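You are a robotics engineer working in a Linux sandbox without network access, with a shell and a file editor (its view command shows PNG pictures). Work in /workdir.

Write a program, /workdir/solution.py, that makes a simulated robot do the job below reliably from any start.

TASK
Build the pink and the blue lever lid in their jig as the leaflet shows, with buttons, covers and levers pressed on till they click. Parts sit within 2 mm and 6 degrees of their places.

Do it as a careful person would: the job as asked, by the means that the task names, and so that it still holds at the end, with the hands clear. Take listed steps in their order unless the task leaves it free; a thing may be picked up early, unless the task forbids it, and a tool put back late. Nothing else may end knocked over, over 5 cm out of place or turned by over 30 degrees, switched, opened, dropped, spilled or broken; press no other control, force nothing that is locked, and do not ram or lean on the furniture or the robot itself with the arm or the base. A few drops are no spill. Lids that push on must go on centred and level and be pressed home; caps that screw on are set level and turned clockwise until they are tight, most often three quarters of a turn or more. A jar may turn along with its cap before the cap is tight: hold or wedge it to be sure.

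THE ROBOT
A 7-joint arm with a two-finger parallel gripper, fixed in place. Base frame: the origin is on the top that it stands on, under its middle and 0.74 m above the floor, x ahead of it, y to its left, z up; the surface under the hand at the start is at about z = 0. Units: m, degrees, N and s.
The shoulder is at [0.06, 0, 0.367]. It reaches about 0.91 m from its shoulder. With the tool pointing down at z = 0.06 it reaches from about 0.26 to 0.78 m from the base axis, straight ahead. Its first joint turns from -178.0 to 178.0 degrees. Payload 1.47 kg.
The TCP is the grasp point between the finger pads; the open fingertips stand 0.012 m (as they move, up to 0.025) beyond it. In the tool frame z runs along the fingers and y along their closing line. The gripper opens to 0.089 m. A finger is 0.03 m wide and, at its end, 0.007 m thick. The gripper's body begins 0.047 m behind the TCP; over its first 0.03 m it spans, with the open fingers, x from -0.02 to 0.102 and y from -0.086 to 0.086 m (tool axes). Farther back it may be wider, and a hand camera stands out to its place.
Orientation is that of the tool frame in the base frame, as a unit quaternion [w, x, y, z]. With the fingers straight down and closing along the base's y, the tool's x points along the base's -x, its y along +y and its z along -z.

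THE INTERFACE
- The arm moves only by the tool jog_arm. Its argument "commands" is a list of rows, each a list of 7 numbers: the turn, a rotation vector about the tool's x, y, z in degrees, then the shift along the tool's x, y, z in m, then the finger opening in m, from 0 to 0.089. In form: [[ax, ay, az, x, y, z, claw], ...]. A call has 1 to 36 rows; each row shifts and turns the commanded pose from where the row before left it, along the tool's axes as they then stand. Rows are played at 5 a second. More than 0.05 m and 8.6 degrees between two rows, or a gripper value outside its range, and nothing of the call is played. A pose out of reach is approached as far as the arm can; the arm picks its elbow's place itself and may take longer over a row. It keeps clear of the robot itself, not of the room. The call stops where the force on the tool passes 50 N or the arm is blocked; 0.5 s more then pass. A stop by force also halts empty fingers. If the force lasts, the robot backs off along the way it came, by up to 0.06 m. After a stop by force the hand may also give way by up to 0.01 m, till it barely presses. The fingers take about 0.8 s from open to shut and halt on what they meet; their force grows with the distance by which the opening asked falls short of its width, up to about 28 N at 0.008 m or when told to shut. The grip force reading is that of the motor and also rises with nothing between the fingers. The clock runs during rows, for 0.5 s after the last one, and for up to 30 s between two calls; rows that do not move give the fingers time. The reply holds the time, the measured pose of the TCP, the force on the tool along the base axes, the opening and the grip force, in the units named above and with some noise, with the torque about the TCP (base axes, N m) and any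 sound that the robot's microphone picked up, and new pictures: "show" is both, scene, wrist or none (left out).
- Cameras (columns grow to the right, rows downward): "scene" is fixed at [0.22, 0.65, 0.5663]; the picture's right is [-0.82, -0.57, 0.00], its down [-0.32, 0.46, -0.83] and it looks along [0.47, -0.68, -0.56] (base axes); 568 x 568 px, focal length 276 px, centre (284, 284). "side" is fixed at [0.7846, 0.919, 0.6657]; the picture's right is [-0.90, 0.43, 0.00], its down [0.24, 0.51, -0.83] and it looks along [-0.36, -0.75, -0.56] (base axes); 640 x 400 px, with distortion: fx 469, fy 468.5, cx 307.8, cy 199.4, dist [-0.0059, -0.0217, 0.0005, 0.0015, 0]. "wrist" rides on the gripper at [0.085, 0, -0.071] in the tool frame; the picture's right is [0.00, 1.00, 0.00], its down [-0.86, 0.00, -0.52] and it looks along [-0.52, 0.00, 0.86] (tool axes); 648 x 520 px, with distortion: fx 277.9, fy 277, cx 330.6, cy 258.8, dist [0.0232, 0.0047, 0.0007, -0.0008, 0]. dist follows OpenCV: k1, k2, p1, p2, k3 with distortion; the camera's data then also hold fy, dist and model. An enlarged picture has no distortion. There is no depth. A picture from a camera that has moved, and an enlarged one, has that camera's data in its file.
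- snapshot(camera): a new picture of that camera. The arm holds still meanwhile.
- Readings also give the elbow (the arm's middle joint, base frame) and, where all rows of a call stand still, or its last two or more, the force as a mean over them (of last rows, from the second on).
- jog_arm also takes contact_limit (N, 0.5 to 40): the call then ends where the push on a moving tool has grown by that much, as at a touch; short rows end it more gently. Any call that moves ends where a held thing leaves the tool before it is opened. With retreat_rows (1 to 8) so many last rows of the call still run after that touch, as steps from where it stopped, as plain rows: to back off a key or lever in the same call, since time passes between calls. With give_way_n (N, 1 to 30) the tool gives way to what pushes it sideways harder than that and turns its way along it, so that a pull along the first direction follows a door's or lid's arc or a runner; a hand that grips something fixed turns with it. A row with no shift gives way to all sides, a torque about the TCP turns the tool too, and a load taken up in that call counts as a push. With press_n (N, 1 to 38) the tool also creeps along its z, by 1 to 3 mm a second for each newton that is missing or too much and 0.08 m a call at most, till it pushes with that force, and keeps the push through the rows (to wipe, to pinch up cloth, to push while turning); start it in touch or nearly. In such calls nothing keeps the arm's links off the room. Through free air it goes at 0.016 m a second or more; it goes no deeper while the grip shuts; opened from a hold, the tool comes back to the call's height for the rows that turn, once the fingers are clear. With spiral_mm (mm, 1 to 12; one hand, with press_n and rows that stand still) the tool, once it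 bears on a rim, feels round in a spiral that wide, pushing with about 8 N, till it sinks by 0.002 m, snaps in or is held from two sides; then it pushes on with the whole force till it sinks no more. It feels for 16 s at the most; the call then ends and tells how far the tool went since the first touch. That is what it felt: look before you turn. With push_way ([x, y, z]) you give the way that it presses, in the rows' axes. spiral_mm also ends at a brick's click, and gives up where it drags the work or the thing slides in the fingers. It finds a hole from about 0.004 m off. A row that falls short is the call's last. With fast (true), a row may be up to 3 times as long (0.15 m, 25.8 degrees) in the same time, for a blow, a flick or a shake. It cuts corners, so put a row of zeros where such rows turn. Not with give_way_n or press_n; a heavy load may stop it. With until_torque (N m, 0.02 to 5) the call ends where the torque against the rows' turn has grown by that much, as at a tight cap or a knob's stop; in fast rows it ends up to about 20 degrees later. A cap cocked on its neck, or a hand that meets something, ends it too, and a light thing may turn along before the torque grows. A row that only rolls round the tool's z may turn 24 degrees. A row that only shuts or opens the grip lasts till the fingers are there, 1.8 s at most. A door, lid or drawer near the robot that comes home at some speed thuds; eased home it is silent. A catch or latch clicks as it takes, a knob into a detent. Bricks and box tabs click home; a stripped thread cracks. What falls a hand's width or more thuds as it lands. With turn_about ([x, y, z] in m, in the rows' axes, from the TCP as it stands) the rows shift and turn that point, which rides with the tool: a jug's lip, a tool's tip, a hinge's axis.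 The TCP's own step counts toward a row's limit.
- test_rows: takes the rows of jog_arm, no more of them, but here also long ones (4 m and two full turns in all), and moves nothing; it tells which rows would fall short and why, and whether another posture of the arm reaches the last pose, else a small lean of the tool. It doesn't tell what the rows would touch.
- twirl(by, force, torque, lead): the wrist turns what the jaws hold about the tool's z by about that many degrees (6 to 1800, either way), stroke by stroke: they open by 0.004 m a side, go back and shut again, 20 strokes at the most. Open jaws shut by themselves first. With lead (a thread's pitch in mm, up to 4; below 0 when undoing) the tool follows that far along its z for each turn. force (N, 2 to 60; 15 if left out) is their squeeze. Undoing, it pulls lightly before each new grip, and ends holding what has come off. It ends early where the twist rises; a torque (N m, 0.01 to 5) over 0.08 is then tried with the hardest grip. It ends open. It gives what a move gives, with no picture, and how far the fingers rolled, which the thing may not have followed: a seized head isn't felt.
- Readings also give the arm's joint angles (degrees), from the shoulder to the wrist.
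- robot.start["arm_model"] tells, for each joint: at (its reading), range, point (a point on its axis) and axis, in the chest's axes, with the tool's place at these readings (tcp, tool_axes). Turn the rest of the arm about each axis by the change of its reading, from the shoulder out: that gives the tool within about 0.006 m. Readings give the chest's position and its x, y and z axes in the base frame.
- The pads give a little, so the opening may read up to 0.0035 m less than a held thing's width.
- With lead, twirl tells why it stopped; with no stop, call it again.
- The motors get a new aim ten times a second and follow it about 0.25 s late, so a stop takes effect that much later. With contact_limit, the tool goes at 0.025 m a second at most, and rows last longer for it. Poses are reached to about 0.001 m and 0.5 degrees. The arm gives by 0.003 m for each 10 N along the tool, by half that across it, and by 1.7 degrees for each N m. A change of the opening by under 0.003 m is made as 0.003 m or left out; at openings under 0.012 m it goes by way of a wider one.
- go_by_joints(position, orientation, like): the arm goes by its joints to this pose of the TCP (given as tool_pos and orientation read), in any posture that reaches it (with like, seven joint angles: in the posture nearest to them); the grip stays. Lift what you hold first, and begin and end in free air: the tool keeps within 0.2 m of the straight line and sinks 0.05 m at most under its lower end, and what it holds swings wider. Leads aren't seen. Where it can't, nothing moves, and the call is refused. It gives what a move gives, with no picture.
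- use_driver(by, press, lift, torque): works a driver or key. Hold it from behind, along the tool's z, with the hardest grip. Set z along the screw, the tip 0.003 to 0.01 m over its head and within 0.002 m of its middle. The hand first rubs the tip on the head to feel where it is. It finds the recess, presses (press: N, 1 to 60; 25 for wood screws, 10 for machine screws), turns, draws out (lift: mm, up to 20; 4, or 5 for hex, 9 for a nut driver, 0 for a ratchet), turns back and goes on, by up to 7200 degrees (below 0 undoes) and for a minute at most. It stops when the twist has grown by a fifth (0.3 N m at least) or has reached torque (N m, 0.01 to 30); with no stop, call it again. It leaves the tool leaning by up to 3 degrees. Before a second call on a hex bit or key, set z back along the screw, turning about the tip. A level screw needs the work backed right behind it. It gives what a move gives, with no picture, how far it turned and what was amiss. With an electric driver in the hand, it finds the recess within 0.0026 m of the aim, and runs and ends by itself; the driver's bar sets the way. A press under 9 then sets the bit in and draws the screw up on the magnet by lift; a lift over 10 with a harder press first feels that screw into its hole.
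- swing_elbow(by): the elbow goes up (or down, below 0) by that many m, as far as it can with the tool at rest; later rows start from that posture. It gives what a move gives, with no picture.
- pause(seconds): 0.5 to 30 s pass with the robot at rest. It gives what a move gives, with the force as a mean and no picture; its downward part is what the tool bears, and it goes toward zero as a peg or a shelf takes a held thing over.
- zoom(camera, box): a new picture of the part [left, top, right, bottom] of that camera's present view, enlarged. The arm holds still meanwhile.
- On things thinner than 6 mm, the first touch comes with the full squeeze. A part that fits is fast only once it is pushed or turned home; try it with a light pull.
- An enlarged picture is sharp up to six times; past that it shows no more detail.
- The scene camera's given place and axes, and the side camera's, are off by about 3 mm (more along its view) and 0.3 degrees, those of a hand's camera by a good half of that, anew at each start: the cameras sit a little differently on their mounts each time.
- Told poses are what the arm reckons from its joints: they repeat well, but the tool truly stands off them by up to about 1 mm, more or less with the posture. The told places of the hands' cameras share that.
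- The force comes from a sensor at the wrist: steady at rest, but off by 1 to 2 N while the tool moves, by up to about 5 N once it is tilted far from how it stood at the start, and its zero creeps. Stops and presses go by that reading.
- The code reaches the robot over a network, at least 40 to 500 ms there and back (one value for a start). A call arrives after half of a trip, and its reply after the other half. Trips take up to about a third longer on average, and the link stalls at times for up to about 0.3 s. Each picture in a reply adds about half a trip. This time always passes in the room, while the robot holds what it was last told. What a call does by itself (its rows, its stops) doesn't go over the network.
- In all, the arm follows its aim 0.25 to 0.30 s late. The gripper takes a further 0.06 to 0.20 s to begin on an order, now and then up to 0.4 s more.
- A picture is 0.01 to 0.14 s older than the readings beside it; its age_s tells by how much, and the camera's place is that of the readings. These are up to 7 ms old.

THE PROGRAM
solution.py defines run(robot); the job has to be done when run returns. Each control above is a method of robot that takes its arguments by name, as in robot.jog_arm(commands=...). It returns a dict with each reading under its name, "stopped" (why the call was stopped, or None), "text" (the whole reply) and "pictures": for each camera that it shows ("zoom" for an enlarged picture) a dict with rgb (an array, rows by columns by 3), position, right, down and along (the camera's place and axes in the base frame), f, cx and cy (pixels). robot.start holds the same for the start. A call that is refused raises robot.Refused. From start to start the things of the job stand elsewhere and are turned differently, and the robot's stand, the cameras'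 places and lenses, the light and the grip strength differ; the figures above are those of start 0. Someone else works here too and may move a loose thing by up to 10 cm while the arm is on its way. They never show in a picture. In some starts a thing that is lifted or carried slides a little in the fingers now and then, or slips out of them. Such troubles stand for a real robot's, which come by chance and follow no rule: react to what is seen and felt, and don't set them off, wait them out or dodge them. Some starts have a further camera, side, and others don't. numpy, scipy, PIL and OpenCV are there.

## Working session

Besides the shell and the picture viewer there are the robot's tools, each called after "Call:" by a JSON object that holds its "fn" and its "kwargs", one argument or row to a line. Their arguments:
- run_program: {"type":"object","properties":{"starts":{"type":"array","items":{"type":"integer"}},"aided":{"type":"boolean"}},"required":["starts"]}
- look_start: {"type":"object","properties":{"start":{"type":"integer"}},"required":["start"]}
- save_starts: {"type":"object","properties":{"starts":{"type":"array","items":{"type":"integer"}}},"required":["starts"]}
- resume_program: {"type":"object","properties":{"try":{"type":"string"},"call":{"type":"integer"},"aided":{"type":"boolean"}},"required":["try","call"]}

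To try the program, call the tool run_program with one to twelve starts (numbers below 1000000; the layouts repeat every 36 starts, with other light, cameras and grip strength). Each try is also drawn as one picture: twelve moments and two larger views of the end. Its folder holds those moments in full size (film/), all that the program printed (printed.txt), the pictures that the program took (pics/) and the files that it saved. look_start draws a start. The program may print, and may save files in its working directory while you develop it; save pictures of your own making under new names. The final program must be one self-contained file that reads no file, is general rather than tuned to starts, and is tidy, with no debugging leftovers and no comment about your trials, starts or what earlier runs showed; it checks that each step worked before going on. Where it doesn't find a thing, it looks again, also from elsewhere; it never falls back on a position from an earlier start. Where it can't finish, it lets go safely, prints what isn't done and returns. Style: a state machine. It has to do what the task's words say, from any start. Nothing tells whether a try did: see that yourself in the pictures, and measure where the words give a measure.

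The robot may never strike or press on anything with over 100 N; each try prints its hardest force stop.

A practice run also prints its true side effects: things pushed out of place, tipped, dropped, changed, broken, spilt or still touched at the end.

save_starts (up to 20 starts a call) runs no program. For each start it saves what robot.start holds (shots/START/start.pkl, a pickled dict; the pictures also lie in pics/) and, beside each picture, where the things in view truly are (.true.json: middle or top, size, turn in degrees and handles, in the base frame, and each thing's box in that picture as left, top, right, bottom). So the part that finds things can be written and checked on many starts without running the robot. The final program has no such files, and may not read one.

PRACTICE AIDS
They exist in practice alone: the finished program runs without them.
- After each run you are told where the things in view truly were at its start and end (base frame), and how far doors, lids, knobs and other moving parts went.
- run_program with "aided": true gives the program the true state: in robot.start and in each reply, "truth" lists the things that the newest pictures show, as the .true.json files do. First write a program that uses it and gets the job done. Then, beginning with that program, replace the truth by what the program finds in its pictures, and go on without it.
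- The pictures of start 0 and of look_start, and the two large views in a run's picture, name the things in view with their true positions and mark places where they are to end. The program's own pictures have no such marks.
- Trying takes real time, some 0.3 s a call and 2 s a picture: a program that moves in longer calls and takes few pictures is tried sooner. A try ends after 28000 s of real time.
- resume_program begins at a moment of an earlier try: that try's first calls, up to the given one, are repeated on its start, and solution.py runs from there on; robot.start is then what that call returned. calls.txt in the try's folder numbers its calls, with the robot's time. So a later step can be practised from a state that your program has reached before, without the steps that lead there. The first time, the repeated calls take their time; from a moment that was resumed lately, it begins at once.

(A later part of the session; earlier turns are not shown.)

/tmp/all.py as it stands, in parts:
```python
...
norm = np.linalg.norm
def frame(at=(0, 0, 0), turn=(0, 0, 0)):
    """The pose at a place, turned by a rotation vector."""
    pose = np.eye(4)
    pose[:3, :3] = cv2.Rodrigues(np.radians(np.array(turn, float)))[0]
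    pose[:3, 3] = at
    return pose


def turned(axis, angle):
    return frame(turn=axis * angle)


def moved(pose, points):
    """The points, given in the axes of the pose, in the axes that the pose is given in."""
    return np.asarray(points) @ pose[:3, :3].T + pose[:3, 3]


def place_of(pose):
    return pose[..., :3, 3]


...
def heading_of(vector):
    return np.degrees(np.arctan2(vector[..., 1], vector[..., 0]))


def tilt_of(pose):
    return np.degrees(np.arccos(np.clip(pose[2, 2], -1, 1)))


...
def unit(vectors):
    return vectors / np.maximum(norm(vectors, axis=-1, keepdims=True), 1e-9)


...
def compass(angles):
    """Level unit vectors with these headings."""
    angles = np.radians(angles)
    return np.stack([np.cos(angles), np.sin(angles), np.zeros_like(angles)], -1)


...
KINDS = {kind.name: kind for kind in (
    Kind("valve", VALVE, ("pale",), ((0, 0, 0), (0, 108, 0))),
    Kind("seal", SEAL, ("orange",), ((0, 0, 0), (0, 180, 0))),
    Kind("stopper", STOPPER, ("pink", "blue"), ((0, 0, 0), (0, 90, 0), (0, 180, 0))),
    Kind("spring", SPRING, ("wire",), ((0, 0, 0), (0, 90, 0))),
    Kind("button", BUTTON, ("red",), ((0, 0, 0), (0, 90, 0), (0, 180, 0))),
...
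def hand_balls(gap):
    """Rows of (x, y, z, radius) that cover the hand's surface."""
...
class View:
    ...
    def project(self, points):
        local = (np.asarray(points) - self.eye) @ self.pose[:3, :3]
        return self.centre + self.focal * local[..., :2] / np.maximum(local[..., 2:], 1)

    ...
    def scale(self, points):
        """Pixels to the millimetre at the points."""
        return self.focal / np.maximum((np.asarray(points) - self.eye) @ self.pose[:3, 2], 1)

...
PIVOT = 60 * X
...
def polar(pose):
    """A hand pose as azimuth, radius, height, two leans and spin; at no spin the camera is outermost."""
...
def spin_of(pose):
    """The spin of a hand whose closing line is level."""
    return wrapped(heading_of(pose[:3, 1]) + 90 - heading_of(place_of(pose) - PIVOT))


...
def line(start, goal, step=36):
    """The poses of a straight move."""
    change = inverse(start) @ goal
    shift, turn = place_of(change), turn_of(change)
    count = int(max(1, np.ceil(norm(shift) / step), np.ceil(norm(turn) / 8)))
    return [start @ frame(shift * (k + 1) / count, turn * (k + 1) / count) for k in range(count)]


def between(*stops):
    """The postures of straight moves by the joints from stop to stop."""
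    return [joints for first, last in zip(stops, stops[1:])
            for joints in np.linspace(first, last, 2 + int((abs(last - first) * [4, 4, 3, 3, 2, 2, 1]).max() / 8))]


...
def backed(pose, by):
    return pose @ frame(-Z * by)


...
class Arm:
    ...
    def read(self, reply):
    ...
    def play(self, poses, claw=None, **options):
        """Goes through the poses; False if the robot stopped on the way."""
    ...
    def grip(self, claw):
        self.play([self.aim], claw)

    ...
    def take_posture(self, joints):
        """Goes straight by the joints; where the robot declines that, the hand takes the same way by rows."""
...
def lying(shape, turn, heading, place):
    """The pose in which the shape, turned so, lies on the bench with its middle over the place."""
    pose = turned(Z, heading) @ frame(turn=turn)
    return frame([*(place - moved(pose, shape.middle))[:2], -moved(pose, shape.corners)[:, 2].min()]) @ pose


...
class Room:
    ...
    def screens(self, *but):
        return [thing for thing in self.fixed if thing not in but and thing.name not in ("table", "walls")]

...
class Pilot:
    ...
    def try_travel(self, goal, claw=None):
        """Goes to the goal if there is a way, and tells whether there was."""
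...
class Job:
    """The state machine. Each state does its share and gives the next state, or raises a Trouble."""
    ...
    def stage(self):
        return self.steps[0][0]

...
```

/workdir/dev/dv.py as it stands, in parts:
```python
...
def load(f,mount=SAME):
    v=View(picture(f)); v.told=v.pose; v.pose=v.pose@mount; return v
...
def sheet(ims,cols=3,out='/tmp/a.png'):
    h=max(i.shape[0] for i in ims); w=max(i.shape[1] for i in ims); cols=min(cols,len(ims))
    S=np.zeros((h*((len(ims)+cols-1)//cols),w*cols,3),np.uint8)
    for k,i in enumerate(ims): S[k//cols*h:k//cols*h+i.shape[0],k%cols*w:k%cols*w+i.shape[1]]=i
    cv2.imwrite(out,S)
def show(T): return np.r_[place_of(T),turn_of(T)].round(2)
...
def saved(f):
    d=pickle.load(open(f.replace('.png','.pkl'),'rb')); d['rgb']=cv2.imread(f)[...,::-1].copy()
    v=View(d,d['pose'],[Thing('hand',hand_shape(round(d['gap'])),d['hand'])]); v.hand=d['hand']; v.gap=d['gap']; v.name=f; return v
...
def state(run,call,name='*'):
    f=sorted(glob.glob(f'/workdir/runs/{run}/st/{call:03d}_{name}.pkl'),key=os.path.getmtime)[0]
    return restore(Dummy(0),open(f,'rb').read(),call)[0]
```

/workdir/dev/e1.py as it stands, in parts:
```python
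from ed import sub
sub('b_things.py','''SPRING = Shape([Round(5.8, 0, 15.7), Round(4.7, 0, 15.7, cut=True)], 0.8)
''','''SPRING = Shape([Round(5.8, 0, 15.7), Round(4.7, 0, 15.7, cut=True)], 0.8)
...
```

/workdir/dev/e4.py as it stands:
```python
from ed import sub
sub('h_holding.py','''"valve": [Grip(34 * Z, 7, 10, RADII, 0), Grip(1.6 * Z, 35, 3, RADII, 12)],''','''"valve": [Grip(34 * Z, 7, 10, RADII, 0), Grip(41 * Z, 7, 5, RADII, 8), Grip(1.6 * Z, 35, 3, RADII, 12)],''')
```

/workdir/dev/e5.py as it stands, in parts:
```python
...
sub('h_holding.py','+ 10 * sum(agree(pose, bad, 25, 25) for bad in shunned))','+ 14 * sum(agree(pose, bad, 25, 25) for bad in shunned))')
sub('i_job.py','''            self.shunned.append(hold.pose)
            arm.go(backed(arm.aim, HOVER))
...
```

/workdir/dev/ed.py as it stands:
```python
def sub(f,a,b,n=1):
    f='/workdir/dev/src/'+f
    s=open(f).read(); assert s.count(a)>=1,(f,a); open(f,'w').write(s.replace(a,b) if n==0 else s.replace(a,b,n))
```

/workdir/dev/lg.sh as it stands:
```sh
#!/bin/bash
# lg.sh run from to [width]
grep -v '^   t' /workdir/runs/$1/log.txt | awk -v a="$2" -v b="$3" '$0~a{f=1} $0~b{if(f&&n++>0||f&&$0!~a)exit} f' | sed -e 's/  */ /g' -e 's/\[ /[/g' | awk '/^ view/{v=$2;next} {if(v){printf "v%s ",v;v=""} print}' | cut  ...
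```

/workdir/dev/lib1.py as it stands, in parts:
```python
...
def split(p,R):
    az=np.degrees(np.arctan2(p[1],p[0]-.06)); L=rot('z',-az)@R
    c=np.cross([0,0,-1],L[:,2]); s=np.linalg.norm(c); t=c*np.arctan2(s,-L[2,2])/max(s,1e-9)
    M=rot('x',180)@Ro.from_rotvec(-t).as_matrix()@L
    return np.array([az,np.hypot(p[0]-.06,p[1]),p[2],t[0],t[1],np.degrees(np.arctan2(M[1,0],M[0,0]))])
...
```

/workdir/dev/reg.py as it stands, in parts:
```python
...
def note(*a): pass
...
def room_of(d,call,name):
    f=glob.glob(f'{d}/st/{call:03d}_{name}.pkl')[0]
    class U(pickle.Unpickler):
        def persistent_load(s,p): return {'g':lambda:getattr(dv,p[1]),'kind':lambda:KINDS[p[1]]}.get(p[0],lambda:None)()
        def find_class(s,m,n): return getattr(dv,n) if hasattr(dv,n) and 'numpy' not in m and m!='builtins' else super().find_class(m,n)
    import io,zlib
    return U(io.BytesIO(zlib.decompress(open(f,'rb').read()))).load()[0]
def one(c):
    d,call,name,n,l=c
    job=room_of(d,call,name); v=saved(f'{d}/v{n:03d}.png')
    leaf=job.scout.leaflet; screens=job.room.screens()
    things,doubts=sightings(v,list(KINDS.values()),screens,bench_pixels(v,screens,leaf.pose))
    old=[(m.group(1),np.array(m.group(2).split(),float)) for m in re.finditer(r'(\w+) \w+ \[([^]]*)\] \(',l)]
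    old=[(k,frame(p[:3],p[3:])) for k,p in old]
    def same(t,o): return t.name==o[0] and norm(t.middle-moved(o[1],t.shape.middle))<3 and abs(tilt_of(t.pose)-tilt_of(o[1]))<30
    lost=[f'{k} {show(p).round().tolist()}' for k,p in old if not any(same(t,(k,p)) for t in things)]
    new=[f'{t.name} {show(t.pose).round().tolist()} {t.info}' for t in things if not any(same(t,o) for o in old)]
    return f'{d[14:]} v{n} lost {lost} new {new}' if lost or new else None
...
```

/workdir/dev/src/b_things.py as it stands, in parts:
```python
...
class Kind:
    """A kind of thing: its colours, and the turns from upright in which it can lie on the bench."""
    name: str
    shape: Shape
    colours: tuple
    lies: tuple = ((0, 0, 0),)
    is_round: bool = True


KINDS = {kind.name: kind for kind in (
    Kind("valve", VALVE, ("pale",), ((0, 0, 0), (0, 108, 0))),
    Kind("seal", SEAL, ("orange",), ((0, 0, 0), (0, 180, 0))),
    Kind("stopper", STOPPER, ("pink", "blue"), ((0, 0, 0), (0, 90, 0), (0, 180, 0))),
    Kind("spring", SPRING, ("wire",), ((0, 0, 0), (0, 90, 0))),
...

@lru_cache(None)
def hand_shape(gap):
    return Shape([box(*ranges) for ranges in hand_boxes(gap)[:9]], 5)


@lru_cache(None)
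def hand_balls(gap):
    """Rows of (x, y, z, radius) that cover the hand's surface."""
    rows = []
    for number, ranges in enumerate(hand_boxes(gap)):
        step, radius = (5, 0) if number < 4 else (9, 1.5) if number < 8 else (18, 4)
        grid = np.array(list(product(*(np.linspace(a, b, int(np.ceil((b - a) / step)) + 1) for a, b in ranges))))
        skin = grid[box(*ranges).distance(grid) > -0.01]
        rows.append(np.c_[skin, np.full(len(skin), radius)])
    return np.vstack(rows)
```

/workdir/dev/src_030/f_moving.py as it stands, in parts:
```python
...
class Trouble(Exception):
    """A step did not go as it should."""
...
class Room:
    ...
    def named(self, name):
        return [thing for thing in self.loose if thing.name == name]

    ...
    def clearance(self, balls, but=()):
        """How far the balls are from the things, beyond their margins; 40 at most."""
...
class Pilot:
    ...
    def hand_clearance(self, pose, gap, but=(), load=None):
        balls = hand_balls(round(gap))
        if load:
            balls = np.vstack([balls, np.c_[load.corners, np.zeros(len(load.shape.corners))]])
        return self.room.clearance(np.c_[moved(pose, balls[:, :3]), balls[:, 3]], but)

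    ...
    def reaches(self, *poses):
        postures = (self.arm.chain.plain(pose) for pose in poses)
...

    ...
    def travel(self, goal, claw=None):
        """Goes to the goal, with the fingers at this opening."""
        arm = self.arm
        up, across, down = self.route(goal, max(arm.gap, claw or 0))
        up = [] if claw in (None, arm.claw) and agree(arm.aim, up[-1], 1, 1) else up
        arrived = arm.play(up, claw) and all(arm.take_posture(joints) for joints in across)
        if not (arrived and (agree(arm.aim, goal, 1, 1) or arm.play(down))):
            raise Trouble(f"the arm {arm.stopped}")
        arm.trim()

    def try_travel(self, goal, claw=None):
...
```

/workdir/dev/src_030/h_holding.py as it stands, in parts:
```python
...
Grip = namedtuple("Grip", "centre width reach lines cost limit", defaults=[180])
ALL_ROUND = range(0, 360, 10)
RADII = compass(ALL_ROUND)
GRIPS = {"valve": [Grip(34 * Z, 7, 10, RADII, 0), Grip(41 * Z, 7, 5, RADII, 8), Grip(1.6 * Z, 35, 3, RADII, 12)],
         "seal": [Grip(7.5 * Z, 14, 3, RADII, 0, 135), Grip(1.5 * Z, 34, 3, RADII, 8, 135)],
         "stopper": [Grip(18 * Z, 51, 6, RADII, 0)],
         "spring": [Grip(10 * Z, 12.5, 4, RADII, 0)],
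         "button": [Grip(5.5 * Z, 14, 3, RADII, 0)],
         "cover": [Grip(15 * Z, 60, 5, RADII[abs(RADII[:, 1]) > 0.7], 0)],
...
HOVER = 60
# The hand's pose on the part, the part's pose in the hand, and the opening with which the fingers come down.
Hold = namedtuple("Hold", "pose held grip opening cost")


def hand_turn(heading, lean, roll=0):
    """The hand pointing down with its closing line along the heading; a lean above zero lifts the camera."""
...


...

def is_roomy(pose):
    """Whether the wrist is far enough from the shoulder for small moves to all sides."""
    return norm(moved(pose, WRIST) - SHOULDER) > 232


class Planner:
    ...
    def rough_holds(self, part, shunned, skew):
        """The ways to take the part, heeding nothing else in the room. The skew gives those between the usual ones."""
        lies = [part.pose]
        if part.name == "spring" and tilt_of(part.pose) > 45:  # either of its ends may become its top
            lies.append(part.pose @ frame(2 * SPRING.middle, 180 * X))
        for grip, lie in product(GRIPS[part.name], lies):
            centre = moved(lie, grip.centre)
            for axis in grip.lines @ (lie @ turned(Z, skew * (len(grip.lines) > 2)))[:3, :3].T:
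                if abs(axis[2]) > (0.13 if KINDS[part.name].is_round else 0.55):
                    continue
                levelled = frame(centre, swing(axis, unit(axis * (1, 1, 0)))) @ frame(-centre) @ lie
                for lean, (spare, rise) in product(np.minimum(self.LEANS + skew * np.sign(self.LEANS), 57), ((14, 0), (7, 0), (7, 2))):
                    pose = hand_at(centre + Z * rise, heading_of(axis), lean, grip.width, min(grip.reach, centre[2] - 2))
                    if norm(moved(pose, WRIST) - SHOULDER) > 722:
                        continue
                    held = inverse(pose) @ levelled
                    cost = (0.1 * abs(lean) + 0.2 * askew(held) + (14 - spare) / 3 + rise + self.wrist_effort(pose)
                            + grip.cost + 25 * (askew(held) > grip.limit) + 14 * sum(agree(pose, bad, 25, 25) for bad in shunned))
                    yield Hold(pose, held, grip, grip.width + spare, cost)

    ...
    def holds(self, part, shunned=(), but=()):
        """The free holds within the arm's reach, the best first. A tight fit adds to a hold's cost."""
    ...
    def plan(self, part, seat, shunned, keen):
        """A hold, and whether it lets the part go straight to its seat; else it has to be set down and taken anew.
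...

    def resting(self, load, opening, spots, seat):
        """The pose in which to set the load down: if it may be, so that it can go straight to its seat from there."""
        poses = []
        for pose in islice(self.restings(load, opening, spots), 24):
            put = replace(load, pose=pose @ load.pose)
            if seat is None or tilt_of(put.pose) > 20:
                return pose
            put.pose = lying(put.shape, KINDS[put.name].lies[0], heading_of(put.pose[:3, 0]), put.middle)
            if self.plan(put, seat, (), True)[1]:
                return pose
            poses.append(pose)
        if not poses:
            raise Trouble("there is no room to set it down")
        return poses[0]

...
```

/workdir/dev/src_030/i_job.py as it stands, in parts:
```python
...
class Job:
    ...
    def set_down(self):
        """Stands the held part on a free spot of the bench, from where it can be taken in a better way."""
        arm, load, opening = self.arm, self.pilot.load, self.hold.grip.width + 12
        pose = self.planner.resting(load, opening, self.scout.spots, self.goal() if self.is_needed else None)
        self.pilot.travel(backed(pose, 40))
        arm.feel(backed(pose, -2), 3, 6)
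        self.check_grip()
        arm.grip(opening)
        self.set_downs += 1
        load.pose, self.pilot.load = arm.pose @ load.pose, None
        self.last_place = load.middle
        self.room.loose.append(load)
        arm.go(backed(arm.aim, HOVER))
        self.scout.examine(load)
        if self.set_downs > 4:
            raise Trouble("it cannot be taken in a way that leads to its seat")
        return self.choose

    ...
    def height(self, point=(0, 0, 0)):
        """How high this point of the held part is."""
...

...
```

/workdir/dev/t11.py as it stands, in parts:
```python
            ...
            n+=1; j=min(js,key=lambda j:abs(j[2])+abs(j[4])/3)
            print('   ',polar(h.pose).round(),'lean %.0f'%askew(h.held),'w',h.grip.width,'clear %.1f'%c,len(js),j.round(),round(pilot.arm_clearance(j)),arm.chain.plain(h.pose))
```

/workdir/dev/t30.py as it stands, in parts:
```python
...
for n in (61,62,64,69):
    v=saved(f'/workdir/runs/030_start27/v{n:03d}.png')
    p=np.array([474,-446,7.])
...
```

```bash
cd /workdir/dev; grep -v '^   t' ../runs/030_start31/log.txt | grep -n "spring" | cut -c1-60 | head -5; grep -A1 -E "view (10|12)$" ../runs/030_start31/log.txt | grep -o "spring[^;]*;" ; time python3 reg.py '02[4-9]_*' 'spring' 2>&1 | cut -c1-220 | tail -40
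```

```text
18:  seen stopper blue [545.4 123.2   0.    0.    0.    0. ]
22:  seen rest black [ 295.2 -140.7    0.     0.     0.   -4
26:  seen rest black [ 294.8 -140.5    0.     0.     0.   13
147:STATE choose spring pink 324 s call 174
148:plan spring [669.8 213.7   0.    0.    0.    0. ] [  19.
spring wire [ 401.8 -166.8    0.     0.     0.     0. ] (148, 0.65, 1.0, 0.41) w1.5;
spring wire [ 402.9 -166.     0.     0.     0.     0. ] (157, 0.68, 1.0, 0.49) w1.2;
223
025_start13 v14 lost ['spring [182.0, 227.0, 0.0, 0.0, 0.0, 0.0]'] new []
026_start20 v43 lost ['spring [351.0, -97.0, -0.0, 0.0, 0.0, 0.0]'] new ['spring [355.0, -103.0, 6.0, 42.0, -101.0, -101.0] (115, 0.67, 1.0, 0.34)']
026_start20 v45 lost ['spring [348.0, -95.0, 0.0, 0.0, 0.0, 0.0]'] new ['spring [355.0, -103.0, 6.0, -17.0, -95.0, -62.0] (132, 0.59, 1.0, 0.29)']
026_start20 v47 lost ['spring [350.0, -98.0, -0.0, 0.0, 0.0, 0.0]'] new ['spring [356.0, -104.0, 6.0, 73.0, -95.0, -119.0] (143, 0.72, 1.0, 0.31)']
026_start20 v49 lost ['spring [348.0, -96.0, -0.0, 0.0, 0.0, 0.0]'] new ['spring [356.0, -104.0, 6.0, 73.0, -95.0, -119.0] (134, 0.67, 1.0, 0.31)']
026_start20 v51 lost ['spring [350.0, -97.0, -0.0, 0.0, 0.0, 0.0]'] new ['spring [356.0, -103.0, 6.0, 73.0, -95.0, -119.0] (135, 0.68, 1.0, 0.3)']
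026_start20 v54 lost ['spring [348.0, -97.0, -0.0, 0.0, 0.0, 0.0]'] new ['spring [356.0, -103.0, 6.0, 76.0, -91.0, -116.0] (139, 0.7, 1.0, 0.31)']
026_start20 v57 lost ['spring [458.0, 60.0, -0.0, 0.0, 0.0, 0.0]'] new ['spring [459.0, 50.0, 6.0, -88.0, -24.0, -24.0] (122, 0.54, 1.0, 0.35)']
026_start20 v58 lost ['spring [458.0, 57.0, -0.0, 0.0, 0.0, 0.0]'] new ['spring [459.0, 50.0, 6.0, -86.0, -27.0, -20.0] (113, 0.67, 1.0, 0.28)']
026_start20 v61 lost ['spring [375.0, -8.0, -0.0, 0.0, 0.0, 0.0]'] new ['spring [375.0, -16.0, 6.0, -88.0, -24.0, -24.0] (103, 0.47, 1.0, 0.28)']
026_start20 v62 lost ['spring [375.0, -8.0, -0.0, 0.0, 0.0, 0.0]'] new ['spring [375.0, -16.0, 6.0, -88.0, -24.0, -24.0] (105, 0.62, 1.0, 0.27)']
026_start20 v65 lost ['spring [380.0, -16.0, 0.0, 0.0, 0.0, 0.0]'] new ['spring [381.0, -23.0, 6.0, -69.0, 69.0, 69.0] (77, 0.46, 1.0, 0.25)']
026_start20 v67 lost ['spring [379.0, -13.0, -0.0, 0.0, 0.0, 0.0]'] new ['spring [380.0, -23.0, 6.0, -81.0, 47.0, 47.0] (75, 0.37, 1.0, 0.33)']
026_start20 v68 lost ['spring [380.0, -16.0, -0.0, 0.0, 0.0, 0.0]'] new ['spring [380.0, -23.0, 6.0, -81.0, 47.0, 47.0] (108, 0.48, 1.0, 0.28)']
026_start20 v71 lost ['spring [376.0, -6.0, -0.0, 0.0, 0.0, 0.0]'] new ['spring [376.0, -15.0, 6.0, -81.0, 47.0, 47.0] (113, 0.52, 1.0, 0.28)']
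026_start21 v26 lost ['spring [208.0, -328.0, 6.0, 102.0, 40.0, -102.0]'] new []
026_start26 v16 lost ['spring [524.0, 209.0, 0.0, 0.0, 0.0, 0.0]'] new ['spring [527.0, 208.0, 0.0, 0.0, 0.0, 90.0] (109, 0.91, 0.5, 0.23)']
real	3m41.861s
user	7m14.596s
sys	0m4.248s
```

```bash
cd /workdir/dev; python3 - <<'E'
import re
s=open('reg.py').read()
s=s.replace("    leaf=job.scout.leaflet; screens=job.room.screens()\n","    leaf=job.scout.leaflet; screens=job.room.screens()\n    f=sorted(glob.glob(d+'/st/*'))[-1].split('/')[-1]; last=room_of(d,int(f[:3]),f[4:-4]).scout.leaflet; leaf.pose,leaf.margin=last.pose,last.margin\n")
open('reg.py','w').write(s)
E
for r in 030_start31 025_start13 026_start21 026_start26; do python3 reg.py $r 'spring' 2>&1 | cut -c1-220 | tail; done
```

```text
5

10
025_start13 v14 lost ['spring [182.0, 227.0, 0.0, 0.0, 0.0, 0.0]'] new []
9
026_start21 v26 lost ['spring [208.0, -328.0, 6.0, 102.0, 40.0, -102.0]'] new []
7
026_start26 v16 lost ['spring [524.0, 209.0, 0.0, 0.0, 0.0, 0.0]'] new ['spring [527.0, 208.0, 0.0, 0.0, 0.0, 90.0] (109, 0.91, 0.5, 0.23)']
```

```bash
cd /workdir/dev; grep -A1 -E "view 14$" ../runs/025_start13/log.txt | grep -o "spring[^;]*;";grep -A1 -E "view 16$" ../runs/026_start26/log.txt | grep -o "spring[^;]*;"; cat > t38.py <<'E'
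from dv import *
ims=[]
for f,p in (('025_start13/v014',(182,227,8)),('026_start21/v026',(208,-328,8)),('026_start26/v016',(524,209,8))):
    v=saved(f'/workdir/runs/{f}.png'); p=np.array(p,float)
    c=v.project(p); s=v.scale(p); r=int(40*s); x,y=np.int32(c)
    im=np.pad(v.rgb,((200,200),(200,200),(0,0)))[y-r+200:y+r+200,x-r+200:x+r+200,::-1]
    ims.append(cv2.resize(im,(330,330),interpolation=cv2.INTER_CUBIC))
sheet(ims,3)
E
python3 t38.py
```

```text
spring wire [182.1 227.    0.    0.    0.    0. ] (175, 0.75, 1.0, 0.55) w2.0;
spring wire [523.8 209.    0.    0.    0.    0. ] (109, 0.89, 0.48, 0.52) w0.1 (old);
```

View /tmp/a.png

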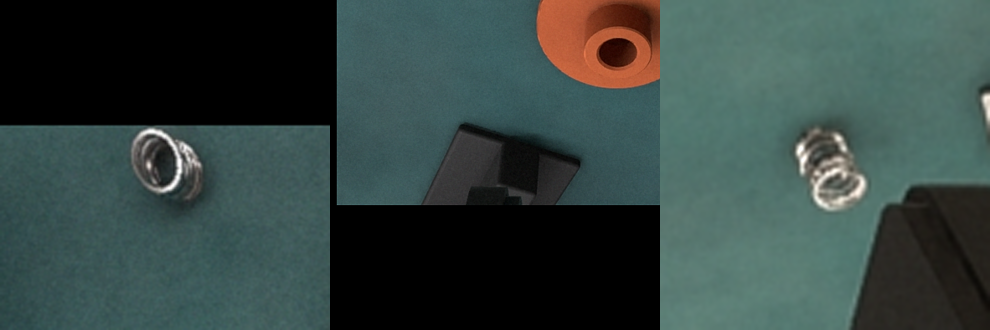

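```bash
cd /workdir/dev; cat smoke.py; cat build.py; cat x2.py | head -30
```

```text
from dv import *
j=state('026_start24',150,'insert')
j.pilot.load=None
for t in j.room.loose: t.rivals=[]
for name,kind in KINDS.items():
    if name=='rest': continue
    for lie in kind.lies:
        t=time.time()
        part=Thing(name,kind.shape,lying(kind.shape,lie,40,np.array([420,250,0.])))
        j.room.loose=[part]
        stage=[s for s in STAGES if s.part==name][0]
        seat=frame(place_of(j.jig.pose@frame(55*X))+Z*stage.seat,Z*(heading_of(j.jig.pose[:3,0])-90))
        hold,direct=j.planner.plan(part,seat,[],False)
        out=''
        if hold:
            load=replace(part,pose=hold.held); j.room.loose=[]
            pose=j.planner.resting(load,hold.grip.width+12,j.scout.spots,seat)
            put=replace(load,pose=pose@load.pose)
            out='lean %.0f askew %.0f grip %d -> lean %.0f tilt %.0f drop %.1f'%(np.degrees(np.arcsin(hold.pose[2,0])),askew(hold.held),[g is hold.grip for g in GRIPS[name]].index(True),np.degrees(np.arcsin(pose[2,0])),tilt_of(put.pose),put.corners[:,2].min())
        print(name,lie,direct,out,'%.1f s'%(time.time()-t))
import sys,glob,base64
# build.py [final | extra.py ... | run call [steps] [extra.py]]
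parts=[open(f).read() for f in sorted(glob.glob('/workdir/dev/src/*.py'))]
src='\n\n'.join(p.rstrip('\n')+'\n' for p in parts)
a=sys.argv[1:]
if a==['final']:
    src=''.join(l for l in src.splitlines(True) if not l.rstrip().endswith('#dbg'))
else:
    src+='\n'+open('/workdir/dev/dbg.py').read()
    if a and not a[0].endswith('.py'):
        f=sorted(glob.glob(f'/workdir/runs/{a[0]}/st/{int(a[1]):03d}_*.pkl'),key=__import__('os').path.getmtime)[0]; print(f)
        src+=f'''
def resumed(robot):
    job,name=restore(robot,_b64.b64decode({base64.b64encode(open(f,'rb').read())!r}),{int(a[1])})
    job.steps=job.steps[:{a[2] if a[2:] and a[2].isdigit() else 99}]
    job.troubles=0
    return job,name
def run(robot):
    job,name=resumed(robot); job.run(getattr(job,name))
'''
    src+=''.join('\n'+open(f).read() for f in a if f.endswith('.py'))
compile(src,'solution.py','exec'); open('/workdir/solution.py','w').write(src)
def run(robot):
    arm=Arm.__new__(Arm); arm.robot=robot; arm.clicks=0; arm.read(robot.start); arm.aim=arm.pose; arm.claw=0
    z0=arm.pose[2,3]
    def p(tag): print(tag,(place_of(arm.pose)-place_of(p0)).round(1),arm.force.round(1),'g%.1f'%arm.gap,arm.clicks,(arm.stopped or '')[:30])
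    p0=arm.pose.copy()
    for k in range(8):
        arm.play([raised(arm.aim,-0.8)]); p(k)
        if arm.force[2]>18: break
```

```bash
cd /workdir/dev; cat > e3.py <<'E'
from ed import sub
sub('h_holding.py','''RADII = compass(ALL_ROUND)
''','''RADII = compass(ALL_ROUND)
DIAGONALS = unit(np.vstack([RADII + Z, RADII - Z]))
''')
sub('h_holding.py','''         "spring": [Grip(10 * Z, 12.5, 4, RADII, 0)],
         "button": [Grip(5.5 * Z, 14, 3, RADII, 0)],''','''         "spring": [Grip(10 * Z, 12.5, 4, RADII, 0), Grip(8 * Z, 16.5, 3, (Z, -Z), 10), Grip(8 * Z, 19, 3, DIAGONALS, 14)],
         "button": [Grip(5.5 * Z, 14, 3, RADII, 0), Grip(5.5 * Z, 11, 3, (Z, -Z), 8), Grip(5.5 * Z, 17.2, 3, DIAGONALS, 14)],''')
sub('h_holding.py','''def is_roomy(pose):''','''@lru_cache(None)
def hand_leans(gap):
    """The leans in which a part can be set down; for each the way up in the hand's axes and the hand's lowest height."""
    leans, balls = np.arange(-50, 56), hand_balls(gap)
    ups = np.array([hand_turn(0, lean)[2, :3] for lean in leans])
    return leans, ups, (balls[:, :3] @ ups.T - balls[:, 3:]).min(0) - 1


def turnover(part, held, gap):
    """How to set a round part down so that it drops and rocks little, and comes to lie as upright as may be."""
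    leans, ups, lowest = hand_leans(round(gap))
    drops = ((moved(held, part.shape.corners) @ ups.T).min(0) - lowest).clip(0)
    tilts, lies = np.degrees(np.arccos((ups @ held[:3, 2]).clip(-1, 1))), np.array(KINDS[part.name].lies)[:, 1]
    ends = lies[abs(tilts[:, None] - lies).argmin(1)]
    costs = drops + np.minimum((tilts - ends) ** 2 / 64, 25) + ends ** 2 / 400 + abs(leans) / 1000
    return Turnover(leans[costs.argmin()], 0, ends[costs.argmin()], costs.min())


def flat_turnover(held):
    """The same for a flat part. If it is held by its faces, it is stood on its edge and tipped toward its back."""
    if abs(held[1, 2]) > 0.7:
        return Turnover(np.degrees(np.arctan(held[2, 0] / held[0, 0])), -40 * np.sign(held[1, 2]), None, 0)
    upright = np.degrees(np.arctan2(held[0, 2], -held[2, 2]))
    lean = np.clip(upright, -50 if upright < -85 else -33, 55)
    return Turnover(lean, 0, 0 if abs(lean - upright) < 20 else None, 0)


def is_roomy(pose):''')
sub('h_holding.py','''Hold = namedtuple("Hold", "pose held grip opening cost")
''','''Hold = namedtuple("Hold", "pose held grip opening cost")
# The hand's lean and roll as it sets a part down, and the tilt at which the part will lie, if that can be told.
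Turnover = namedtuple("Turnover", "lean roll tilt cost")
''')
sub('h_holding.py','''                    yield Hold(pose, held''','''                    if KINDS[part.name].is_round and tilt_of(part.pose) > 45:
                        cost += turnover(part, held, grip.width).cost
                    yield Hold(pose, held''')
s=open('src/h_holding.py').read()
s=s[:s.index('    def resting(self')]+'''    def resting(self, load, gap, spots, seat):
        """The pose in which to set the load down: if it may be, one from where it goes to its seat or turns upright."""
        way = turnover(load, load.pose, gap) if KINDS[load.name].is_round else flat_turnover(load.pose)
        poses = []
        for pose in islice(self.restings(load, gap, spots, way), 24):
            if seat is None or way.tilt is None:
                return pose
            put = replace(load, pose=pose @ load.pose)
            lie, axis = (Y * way.tilt, put.pose[:3, 2]) if way.tilt else (KINDS[put.name].lies[0], put.pose[:3, 0])
            put.pose = lying(put.shape, lie, heading_of(axis), put.middle)
            hold, direct = self.plan(put, seat, (), True)
            if direct or way.tilt and hold and turnover(put, hold.held, hold.grip.width).tilt < way.tilt:
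                return pose
            poses.append(pose)
        if not poses:
            raise Trouble("there is no room to set it down")
        return poses[0]

    def restings(self, load, gap, spots, way):
        """Poses that set the load on a free spot in this way."""
        spots, balls = spots[abs(norm(spots - PIVOT, axis=1) - 450) < 150], hand_balls(round(gap))
        used = []
        for spot in sorted(spots, key=lambda spot: norm(spot - place_of(self.pilot.arm.aim))):
            ball = np.array([[*(spot + 10 * Z), load.shape.radius + 40]])
            if all(norm(spot - old) > 70 for old in used) and self.room.clearance(ball, [self.room.table]) > 0:
                used.append(spot)
                for spin in sorted((-90, 90, -45, 45), key=lambda spin: (-abs(spin), abs(spin - spin_of(self.pilot.arm.aim)))):
                    turn = hand_turn(heading_of(spot - PIVOT) + spin - 90, way.lean, way.roll)
                    low = min(moved(turn, load.corners)[:, 2].min(), (moved(turn, balls[:, :3])[:, 2] - balls[:, 3]).min() - 1)
                    pose = frame((spot - moved(turn, load.middle)) * (1, 1, 0) - Z * low) @ turn
                    if (all(self.pilot.hand_clearance(backed(pose, back), gap + 12, [self.room.table]) > 8 for back in (0, HOVER))
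                            and self.pilot.reaches(pose, backed(pose, HOVER))):
                        yield pose
'''
open('src/h_holding.py','w').write(s)
sub('i_job.py','''        arm, load, opening = self.arm, self.pilot.load, self.hold.grip.width + 12
        pose = self.planner.resting(load, opening, self.scout.spots''','''        arm, load, width = self.arm, self.pilot.load, self.hold.grip.width
        pose = self.planner.resting(load, width, self.scout.spots''')
sub('i_job.py','''        arm.grip(opening)
        self.set_downs += 1''','''        arm.grip(width + 12)
        self.set_downs += 1''')
sub('i_job.py','''self.set_downs > 4''','''self.set_downs > 6''')
sub('f_moving.py','''        arrived = arm.play(up, claw) and all(arm.take_posture(joints) for joints in across)
''','''        arrived = arm.play(up, claw)
        if self.load:  # a load is carried gently, in short steps
            across = between(arm.joints, *across)[:0:-3][::-1]
        arrived = arrived and all(arm.take_posture(joints) for joints in across)
''')
s=open('smoke.py').read().replace('hold.grip.width+12','hold.grip.width')
open('smoke.py','w').write(s)
E
python3 e3.py; python3 smoke.py; cat > t39.py <<'E'
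from dv import *
j=state('030_start27',315,'choose')
p=j.room.named('button')[0]; print(show(p.pose))
t=time.time()
for k,h in enumerate(islice(j.planner.holds(p),8)):
    print(polar(h.pose).round(0),[g is h.grip for g in GRIPS['button']].index(True),h.opening,'%.1f'%h.cost,'clear %.1f'%j.planner.clearance(h,p,()),turnover(p,h.held,h.grip.width),'%.1f s'%(time.time()-t))
E
python3 t39.py
```

```text
valve (0, 0, 0) True lean 0 askew 0 grip 0 -> lean 0 tilt 0 drop 0.0 0.4 s
valve (0, 108, 0) False lean -28 askew 80 grip 0 -> lean 55 tilt 25 drop -0.0 0.4 s
seal (0, 0, 0) True lean 0 askew 0 grip 0 -> lean 0 tilt 0 drop 0.0 0.3 s
seal (0, 180, 0) False lean 56 askew 124 grip 1 -> lean -34 tilt 90 drop 2.0 1.0 s
stopper (0, 0, 0) True lean 0 askew 0 grip 0 -> lean 0 tilt 0 drop -0.0 0.2 s
stopper (0, 90, 0) False lean -28 askew 62 grip 0 -> lean 52 tilt 10 drop 0.2 0.2 s
stopper (0, 180, 0) False lean 56 askew 124 grip 0 -> lean -34 tilt 90 drop -0.0 2.1 s
spring (0, 0, 0) True lean 0 askew 0 grip 0 -> lean 0 tilt 0 drop -0.0 0.2 s
spring (0, 90, 0) False lean 40 askew 50 grip 0 -> lean -37 tilt 13 drop 8.2 0.3 s
button (0, 0, 0) True lean 0 askew 0 grip 0 -> lean 0 tilt 0 drop 0.0 0.2 s
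button (0, 90, 0) False lean -28 askew 62 grip 0 -> lean 50 tilt 12 drop 15.8 0.3 s
button (0, 180, 0) False lean 56 askew 124 grip 0 -> lean -18 tilt 106 drop 4.3 1.4 s
cover (0, 0, 0) True lean 0 askew 0 grip 0 -> lean 0 tilt 0 drop 0.0 0.1 s
cover (0, -90, 0) False lean 50 askew 40 grip 0 -> lean -33 tilt 7 drop 0.3 1.1 s
cover (0, 180, 0) False lean 50 askew 130 grip 0 -> lean -50 tilt 80 drop 17.3 2.1 s
lever (0, -5, 0) True lean 0 askew 5 grip 0 -> lean -5 tilt 0 drop 0.0 0.1 s
lever (90, 0, 0) False lean 0 askew 90 grip 1 -> lean 0 tilt 50 drop 0.0 0.1 s
lever (-90, 0, 0) False lean 0 askew 90 grip 1 -> lean 0 tilt 50 drop 0.0 0.1 s
lever (179.7, 0, -10) False lean 50 askew 130 grip 3 -> lean -50 tilt 80 drop 41.2 0.3 s
[ 478.6 -449.5    7.  -107.2   33.9  107.2]
[-48. 604.  34.  43. -26.  58.] 2 24.2 61.1 clear 0.7 Turnover(lean=np.int64(55), roll=0, tilt=np.int64(90), cost=np.float64(20.339677881309136)) 0.3 s
[-48. 604.  34.  42. -27.  58.] 2 24.2 61.7 clear 0.8 Turnover(lean=np.int64(50), roll=0, tilt=np.int64(90), cost=np.float64(20.3)) 0.4 s
[-48. 604.  34.  43. -26.  58.] 2 24.2 62.6 clear 0.7 Turnover(lean=np.int64(43), roll=0, tilt=np.int64(90), cost=np.float64(20.29308957255277)) 0.4 s
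[-48. 604.  33.  44. -28.  58.] 2 24.2 61.0 clear 1.3 Turnover(lean=np.int64(54), roll=0, tilt=np.int64(90), cost=np.float64(20.304562497240415)) 1.2 s
[-48. 604.  33.  45. -28.  58.] 2 24.2 61.8 clear 1.3 Turnover(lean=np.int64(47), roll=0, tilt=np.int64(90), cost=np.float64(20.29725744076533)) 1.2 s
```

```bash
cd /workdir/dev; cat > e4.py <<'E'
from ed import sub
sub('b_things.py','''    is_round: bool = True

''','''    is_round: bool = True

    @property
    def rolls(self):
        return self.is_round and any(0 < lie[1] < 180 for lie in self.lies)

''')
sub('h_holding.py','''if KINDS[part.name].is_round and tilt_of(part.pose) > 45:
                        cost''','''if KINDS[part.name].rolls and tilt_of(part.pose) > 45:
                        cost''')
sub('h_holding.py','''way = turnover(load, load.pose, gap) if KINDS[load.name].is_round else''','''way = turnover(load, load.pose, gap) if KINDS[load.name].rolls else''')
sub('h_holding.py','''How to set a round part down so''','''How to set a part that rolls down so''')
sub('h_holding.py','''        poses = []
        for pose in islice(self.restings''','''        note('  way', way)  #dbg
        poses = []
        for pose in islice(self.restings''')
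E
python3 e4.py; cat > x_drop.py <<'E'
DROPS = {("spring", "pink"): "tip", ("spring", "blue"): "tip", ("button", "pink"): "tip", ("button", "blue"): "tip",
         ("valve", "pink"): "tip", ("valve", "blue"): "move", ("seal", "pink"): "move", ("stopper", "pink"): "move",
         ("cover", "pink"): "move", ("lever", "pink"): "move", ("lever", "blue"): "tip"}
_carry = Job.carry
def carry(self):
    how = DROPS.pop((self.stage.part, self.colour), None)
    if not how:
        return _carry(self)
    arm = self.arm
    if how == "tip":
        goal = arm.aim @ turned(Y, 50 - np.degrees(np.arcsin(arm.aim[2, 0])))
        if not self.pilot.try_travel(goal):
            note('DROP no tip')
    way = unit((self.jig.middle - place_of(arm.aim)) * (1, 1, 0))
    poses = line(arm.aim, frame(40 * way) @ arm.aim, 10 if how == "tip" else 20)
    arm.play(poses[:1]); arm.play(poses[1:], self.hold.grip.width + 15)
    note('DROP', how, place_of(arm.pose))
    raise Trouble("dropped on purpose")
Job.carry = carry
E
python3 smoke.py | grep seal; python3 build.py x_drop.py
```

```text
seal (0, 0, 0) True lean 0 askew 0 grip 0 -> lean 0 tilt 0 drop 0.0 0.3 s
seal (0, 180, 0) False lean 56 askew 124 grip 1 -> lean -50 tilt 74 drop 30.7 1.3 s
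```

Call:
{"fn": "run_program", "kwargs": {
  "starts": [28,3]
}}

```text
start 28: the program ran to its end; ended at 663 s after 373 calls; force stops 0; side effects: none; picture: runs/031_start28/film.png
truly, at the start (base frame, m): lid valve middle [0.602, 0.258, 0.023], turned 46.0 degrees; valve seal middle [0.598, 0.144, 0.006], turned 113.0 degrees; lid stopper middle [0.556, 0.201, 0.012], turned -138.0 degrees; valve spring middle [0.674, 0.337, 0.008], turned -130.0 degrees; lid valve middle [0.269, -0.058, 0.023], turned -47.0 degrees; valve seal middle [0.158, -0.06, 0.006], turned -134.0 degrees; lid stopper middle [0.373, -0.098, 0.012], turned -105.0 degrees; valve spring middle [0.262, 0.074, 0.008], turned -44.0 degrees; valve button middle [0.595, 0.419, 0.006], turned 11.0 degrees; lid cover middle [0.441, 0.293, 0.014], turned -171.0 degrees; lid lever middle [0.5, 0.111, 0.005], turned -126.0 degrees; valve button middle [0.227, -0.32, 0.006], turned 153.0 degrees; lid cover middle [0.452, -0.02, 0.014], turned 108.0 degrees; lid lever middle [0.3, -0.191, 0.005], turned 98.0 degrees; leaflet middle [0.603, -0.13, 0.133], turned -135.0 degrees
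truly, at the end (base frame, m): lid valve middle [0.41, 0.106, 0.035], turned 40.0 degrees; valve seal middle [0.598, 0.144, 0.006], turned 113.0 degrees; lid stopper middle [0.556, 0.201, 0.012], turned -138.0 degrees; valve spring middle [0.674, 0.337, 0.008], turned -130.0 degrees; lid valve middle [0.221, -0.143, 0.011], turned -20.0 degrees; valve seal middle [0.158, -0.06, 0.006], turned -134.0 degrees; lid stopper middle [0.373, -0.098, 0.012], turned -105.0 degrees; valve spring middle [0.262, 0.074, 0.008], turned -44.0 degrees; valve button middle [0.595, 0.419, 0.006], turned 11.0 degrees; lid cover middle [0.441, 0.293, 0.014], turned -171.0 degrees; lid lever middle [0.5, 0.111, 0.005], turned -126.0 degrees; valve button middle [0.227, -0.32, 0.006], turned 153.0 degrees; lid cover middle [0.452, -0.02, 0.014], turned 108.0 degrees; lid lever middle [0.3, -0.191, 0.005], turned 98.0 degrees; leaflet middle [0.603, -0.13, 0.133], turned -135.0 degrees
valve of the pink lid: dropped on purpose
valve of the blue lid: the arm stopped in row 2: the held thing left the tool; the commanded pose is now the measured one
valve of the blue lid: dropped on purpose
valve of the blue lid: it is no longer where it was
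valve of the blue lid: it is no longer where it was
valve of the blue lid: it is nowhere to be seen
valve of the blue lid: it is nowhere to be seen
Not done: valve of the blue lid, seal of the pink lid, seal of the blue lid, stopper of the pink lid, stopper of the blue lid, spring of the pink lid, spring of the blue lid, button of the pink lid, button of the blue lid, cover of the pink lid, cover of the blue lid, lever of the pink lid, lever of the blue lid

start 3: the program ran to its end; ended at 732 s after 402 calls; force stops 0; side effects: none; picture: runs/031_start3/film.png
truly, at the start (base frame, m): lid valve middle [0.654, 0.371, 0.023], turned -8.0 degrees; valve seal middle [0.522, 0.195, 0.006], turned 137.0 degrees; lid stopper middle [0.564, 0.04, 0.012], turned 2.0 degrees; valve spring middle [0.622, 0.14, 0.008], turned -156.0 degrees; lid valve middle [0.509, -0.031, 0.023], turned 104.0 degrees; valve seal middle [0.438, -0.169, 0.006], turned 13.0 degrees; lid stopper middle [0.374, -0.123, 0.012], turned -46.0 degrees; valve spring middle [0.279, 0.043, 0.008], turned -74.0 degrees; valve button middle [0.845, 0.064, 0.006], turned 88.0 degrees; lid cover middle [0.558, 0.307, 0.014], turned -76.0 degrees; lid lever middle [0.734, 0.212, 0.005], turned -3.0 degrees; valve button middle [0.341, -0.414, 0.006], turned -177.0 degrees; lid cover middle [0.381, -0.253, 0.014], turned -109.0 degrees; lid lever middle [0.343, -0.347, 0.005], turned 150.0 degrees; leaflet middle [0.679, -0.141, 0.133], turned -136.0 degrees
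truly, at the end (base frame, m): lid valve middle [0.446, 0.07, 0.035], turned -32.0 degrees; valve seal middle [0.522, 0.195, 0.006], turned 137.0 degrees; lid stopper middle [0.564, 0.04, 0.012], turned 2.0 degrees; valve spring middle [0.622, 0.14, 0.008], turned -156.0 degrees; lid valve middle [0.464, -0.092, 0.011], turned -34.0 degrees; valve seal middle [0.438, -0.169, 0.006], turned 13.0 degrees; lid stopper middle [0.374, -0.123, 0.012], turned -46.0 degrees; valve spring middle [0.279, 0.043, 0.008], turned -74.0 degrees; valve button middle [0.845, 0.064, 0.006], turned 88.0 degrees; lid cover middle [0.558, 0.307, 0.014], turned -76.0 degrees; lid lever middle [0.734, 0.212, 0.005], turned -3.0 degrees; valve button middle [0.341, -0.414, 0.006], turned -177.0 degrees; lid cover middle [0.381, -0.253, 0.014], turned -109.0 degrees; lid lever middle [0.343, -0.347, 0.005], turned 150.0 degrees; leaflet middle [0.679, -0.141, 0.133], turned -136.0 degrees
valve of the pink lid: dropped on purpose
valve of the blue lid: dropped on purpose
valve of the blue lid: it slipped out of the fingers
valve of the blue lid: the arm stopped in row 3: the held thing left the tool; the commanded pose is now the measured one
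valve of the blue lid: it is no longer where it was
valve of the blue lid: it is nowhere to be seen
valve of the blue lid: it is nowhere to be seen
Not done: valve of the blue lid, seal of the pink lid, seal of the blue lid, stopper of the pink lid, stopper of the blue lid, spring of the pink lid, spring of the blue lid, button of the pink lid, button of the blue lid, cover of the pink lid, cover of the blue lid, lever of the pink lid, lever of the blue lid
```

```bash
cd /workdir/dev; ./lg.sh 031_start28 'STATE choose valve pink' 'STATE give_up' 175 | head -62
```

```text
STATE choose valve pink 81 s call 61
plan valve [269.4 -59.4 0. 0. 0. 0. ] [-14.7 216.5 51.6 -13.5 -3.6 104.7] open 21 cost 4.9 True
STATE approach valve pink 81 s call 61
v18  seen valve pale [269. -57.3 0. 0. 0. 0. ] (952, 0.95, 1.0, 0.62) w4.0; doubts
plan valve [269. -57.3 0. 0. 0. 0. ] [-14.2 215.6 51.6 -13.6 -3.4 104.2] open 21 cost 4.2 True
STATE grasp valve pink 87 s call 66
grasped 6.8999999999999995 [0.2 0. 0.1 -0.1 0.1 0. ]
STATE carry valve pink 92 s call 70
DROP no tip
DROP tip [295.4 -8.4 109.9]
TROUBLE dropped on purpose
STATE recover valve pink 93 s call 72
STATE choose valve pink 94 s call 73
plan valve [601.2 257.9 0. 0. 0. 0. ] [25.5 599.5 48.7 0. -0. 94.5] open 21 cost 0.3 True
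STATE approach valve pink 94 s call 73
v19  seen valve pale [600.9 258.6 0. 0. 0. 0. ] (948, 0.96, 1.0, 0.65) w4.0; doubts [555. 202.] [585. 160.]
plan valve [600.9 258.6 0. 0. 0. 0. ] [25.6 599.5 48.7 0. -0. 94.4] open 21 cost 0.0 True
STATE grasp valve pink 99 s call 78
grasped 6.8999999999999995 [0.1 -0. 0.5 -0.1 0.1 0. ]
STATE carry valve pink 103 s call 81
STATE line_up valve pink 109 s call 89
v20 held [0.3 0.3 0.6] [0.3 -0.5 0. ] 0.56
base jig [-0.4 0.5 0. ] [0. 0. 0.] 0.48
STATE insert valve pink 110 s call 91
insert 0 height 12.1 off [0.2 0.7 0.1 0.3 -0.2 39.9]
STATE release valve pink 113 s call 93
v21 seated [0.3 0. -0.1 -0.5 -0.4 -0. ] 0.67 237
STATE next_step valve pink 115 s call 97
STATE choose valve blue 115 s call 97
v22  seen stopper pink [555.8 201.3 0. 0. 0. 0. ] (3048, 0.98, 1.0, 0.55) w1.9; cover blue [451.2 -21.2 -0. 0. 0. 107.8] (3124, 0.91, 1.0, 0.65) w1.4 (old); seal orange [596.7
v23  seen valve pale [250.2 -74.5 0. 0. 0. 0. ] (1021, 0.97, 1.0, 0.6) w3.9; doubts [156. -60.] [293. -159.]
plan valve [250.2 -74.5 0. 0. 0. 0. ] [-20.2 205. 51.6 -13.8 2.4 80.2] open 21 cost 4.4 True
STATE approach valve blue 127 s call 103
v24  seen valve pale [252.3 -74.2 0. 0. 0. 0. ] (956, 0.96, 1.0, 0.63) w4.0; doubts [158. -59.] [299. -197.]
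plan valve [252.3 -74.2 0. 0. 0. 0. ] [-19.9 206.8 51.6 -13.8 2.5 79.9] open 21 cost 4.2 True
STATE grasp valve blue 132 s call 108
grasped 6.8999999999999995 [0.2 0.8 0.4 -0. 0.2 -0.1]
TROUBLE the arm stopped in row 2: the held thing left the tool; the commanded pose is now the measured one
STATE recover valve blue 136 s call 112
STATE choose valve blue 136 s call 113
v25  seen cover blue [452.2 -21.5 -0. 0. 0. 107.9] (3507, 0.86, 1.0, 0.65) w1.9 (old); stopper blue [372.5 -97.7 0. 0. 0. 0. ] (2445, 0.99, 1.0, 0.53) w1.6; valve pale [269.1 
plan valve [269.1 -53.2 0. 0. 0. 0. ] [-13.1 216.2 51.6 -13.9 1.7 83.1] open 21 cost 4.5 True
STATE approach valve blue 143 s call 117
v26  seen valve pale [269.6 -53.1 0. 0. 0. 0. ] (964, 0.97, 1.0, 0.63) w4.0; doubts [280. -157.]
plan valve [269.6 -53.1 0. 0. 0. 0. ] [-13.1 216.7 51.6 -13.9 1.7 83.1] open 21 cost 4.2 True
STATE grasp valve blue 149 s call 122
grasped 6.8999999999999995 [0.1 -0.5 -0.4 -0. 0.2 0.1]
STATE carry valve blue 153 s call 125
DROP move [301. -4.3 109.9]
TROUBLE dropped on purpose
STATE recover valve blue 154 s call 127
STATE choose valve blue 155 s call 128
v27  seen stopper blue [372.6 -97.7 0. 0. 0. 0. ] (2760, 0.99, 1.0, 0.52) w1.8; valve pale [235. -126.8 17.7 116.3 51.2 -84.5] (1021, 0.99, 1.0, 0.69) w1.5; seal orange [157.2
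plan valve [235. -126.8 17.7 116.3 51.2 -84.5] [-45. 214.9 30.8 28. 1.2 -87.5] open 14 cost 37.6 False
STATE approach valve blue 160 s call 132
v28  seen lever pale [236.9 -131.8 3.6 -80.2 -42.6 32.7] (193, 0.53, 0.9, 0.28) w2.9; doubts [359. -109.] [303. -189.] [252. -103.]
TROUBLE it is no longer where it was
STATE recover valve blue 168 s call 137
STATE choose valve blue 169 s call 138
v29  seen rest black [259.8 -245.7 0. 0. 0. 134.8] (1417, 0.86, 1.0, 0.39) w1.6; stopper blue [374.6 -97.2 0. 0. 0. 0. ] (1686, 0.71, 1.0, 0.6) w1.1 (old); lever pale [301. -1
v30  seen cover blue [452.5 -21.3 -0. 0. 0. 107.8] (3176, 0.86, 1.0, 0.67) w1.6 (old); stopper blue [372.9 -97.3 0. 0. 0. 0. ] (2544, 0.98, 1.0, 0.54) w1.8; lever pale [501. 1
v31  seen valve pale [235.3 -126.6 17.7 116.3 51.2 -84.5] (1088, 0.95, 1.0, 0.65) w2.4; seal orange [158.3 -58.8 0. 0. 0. 0. ] (963, 0.95, 1.0, 0.57) w2.1; doubts [373. -97.] 
```

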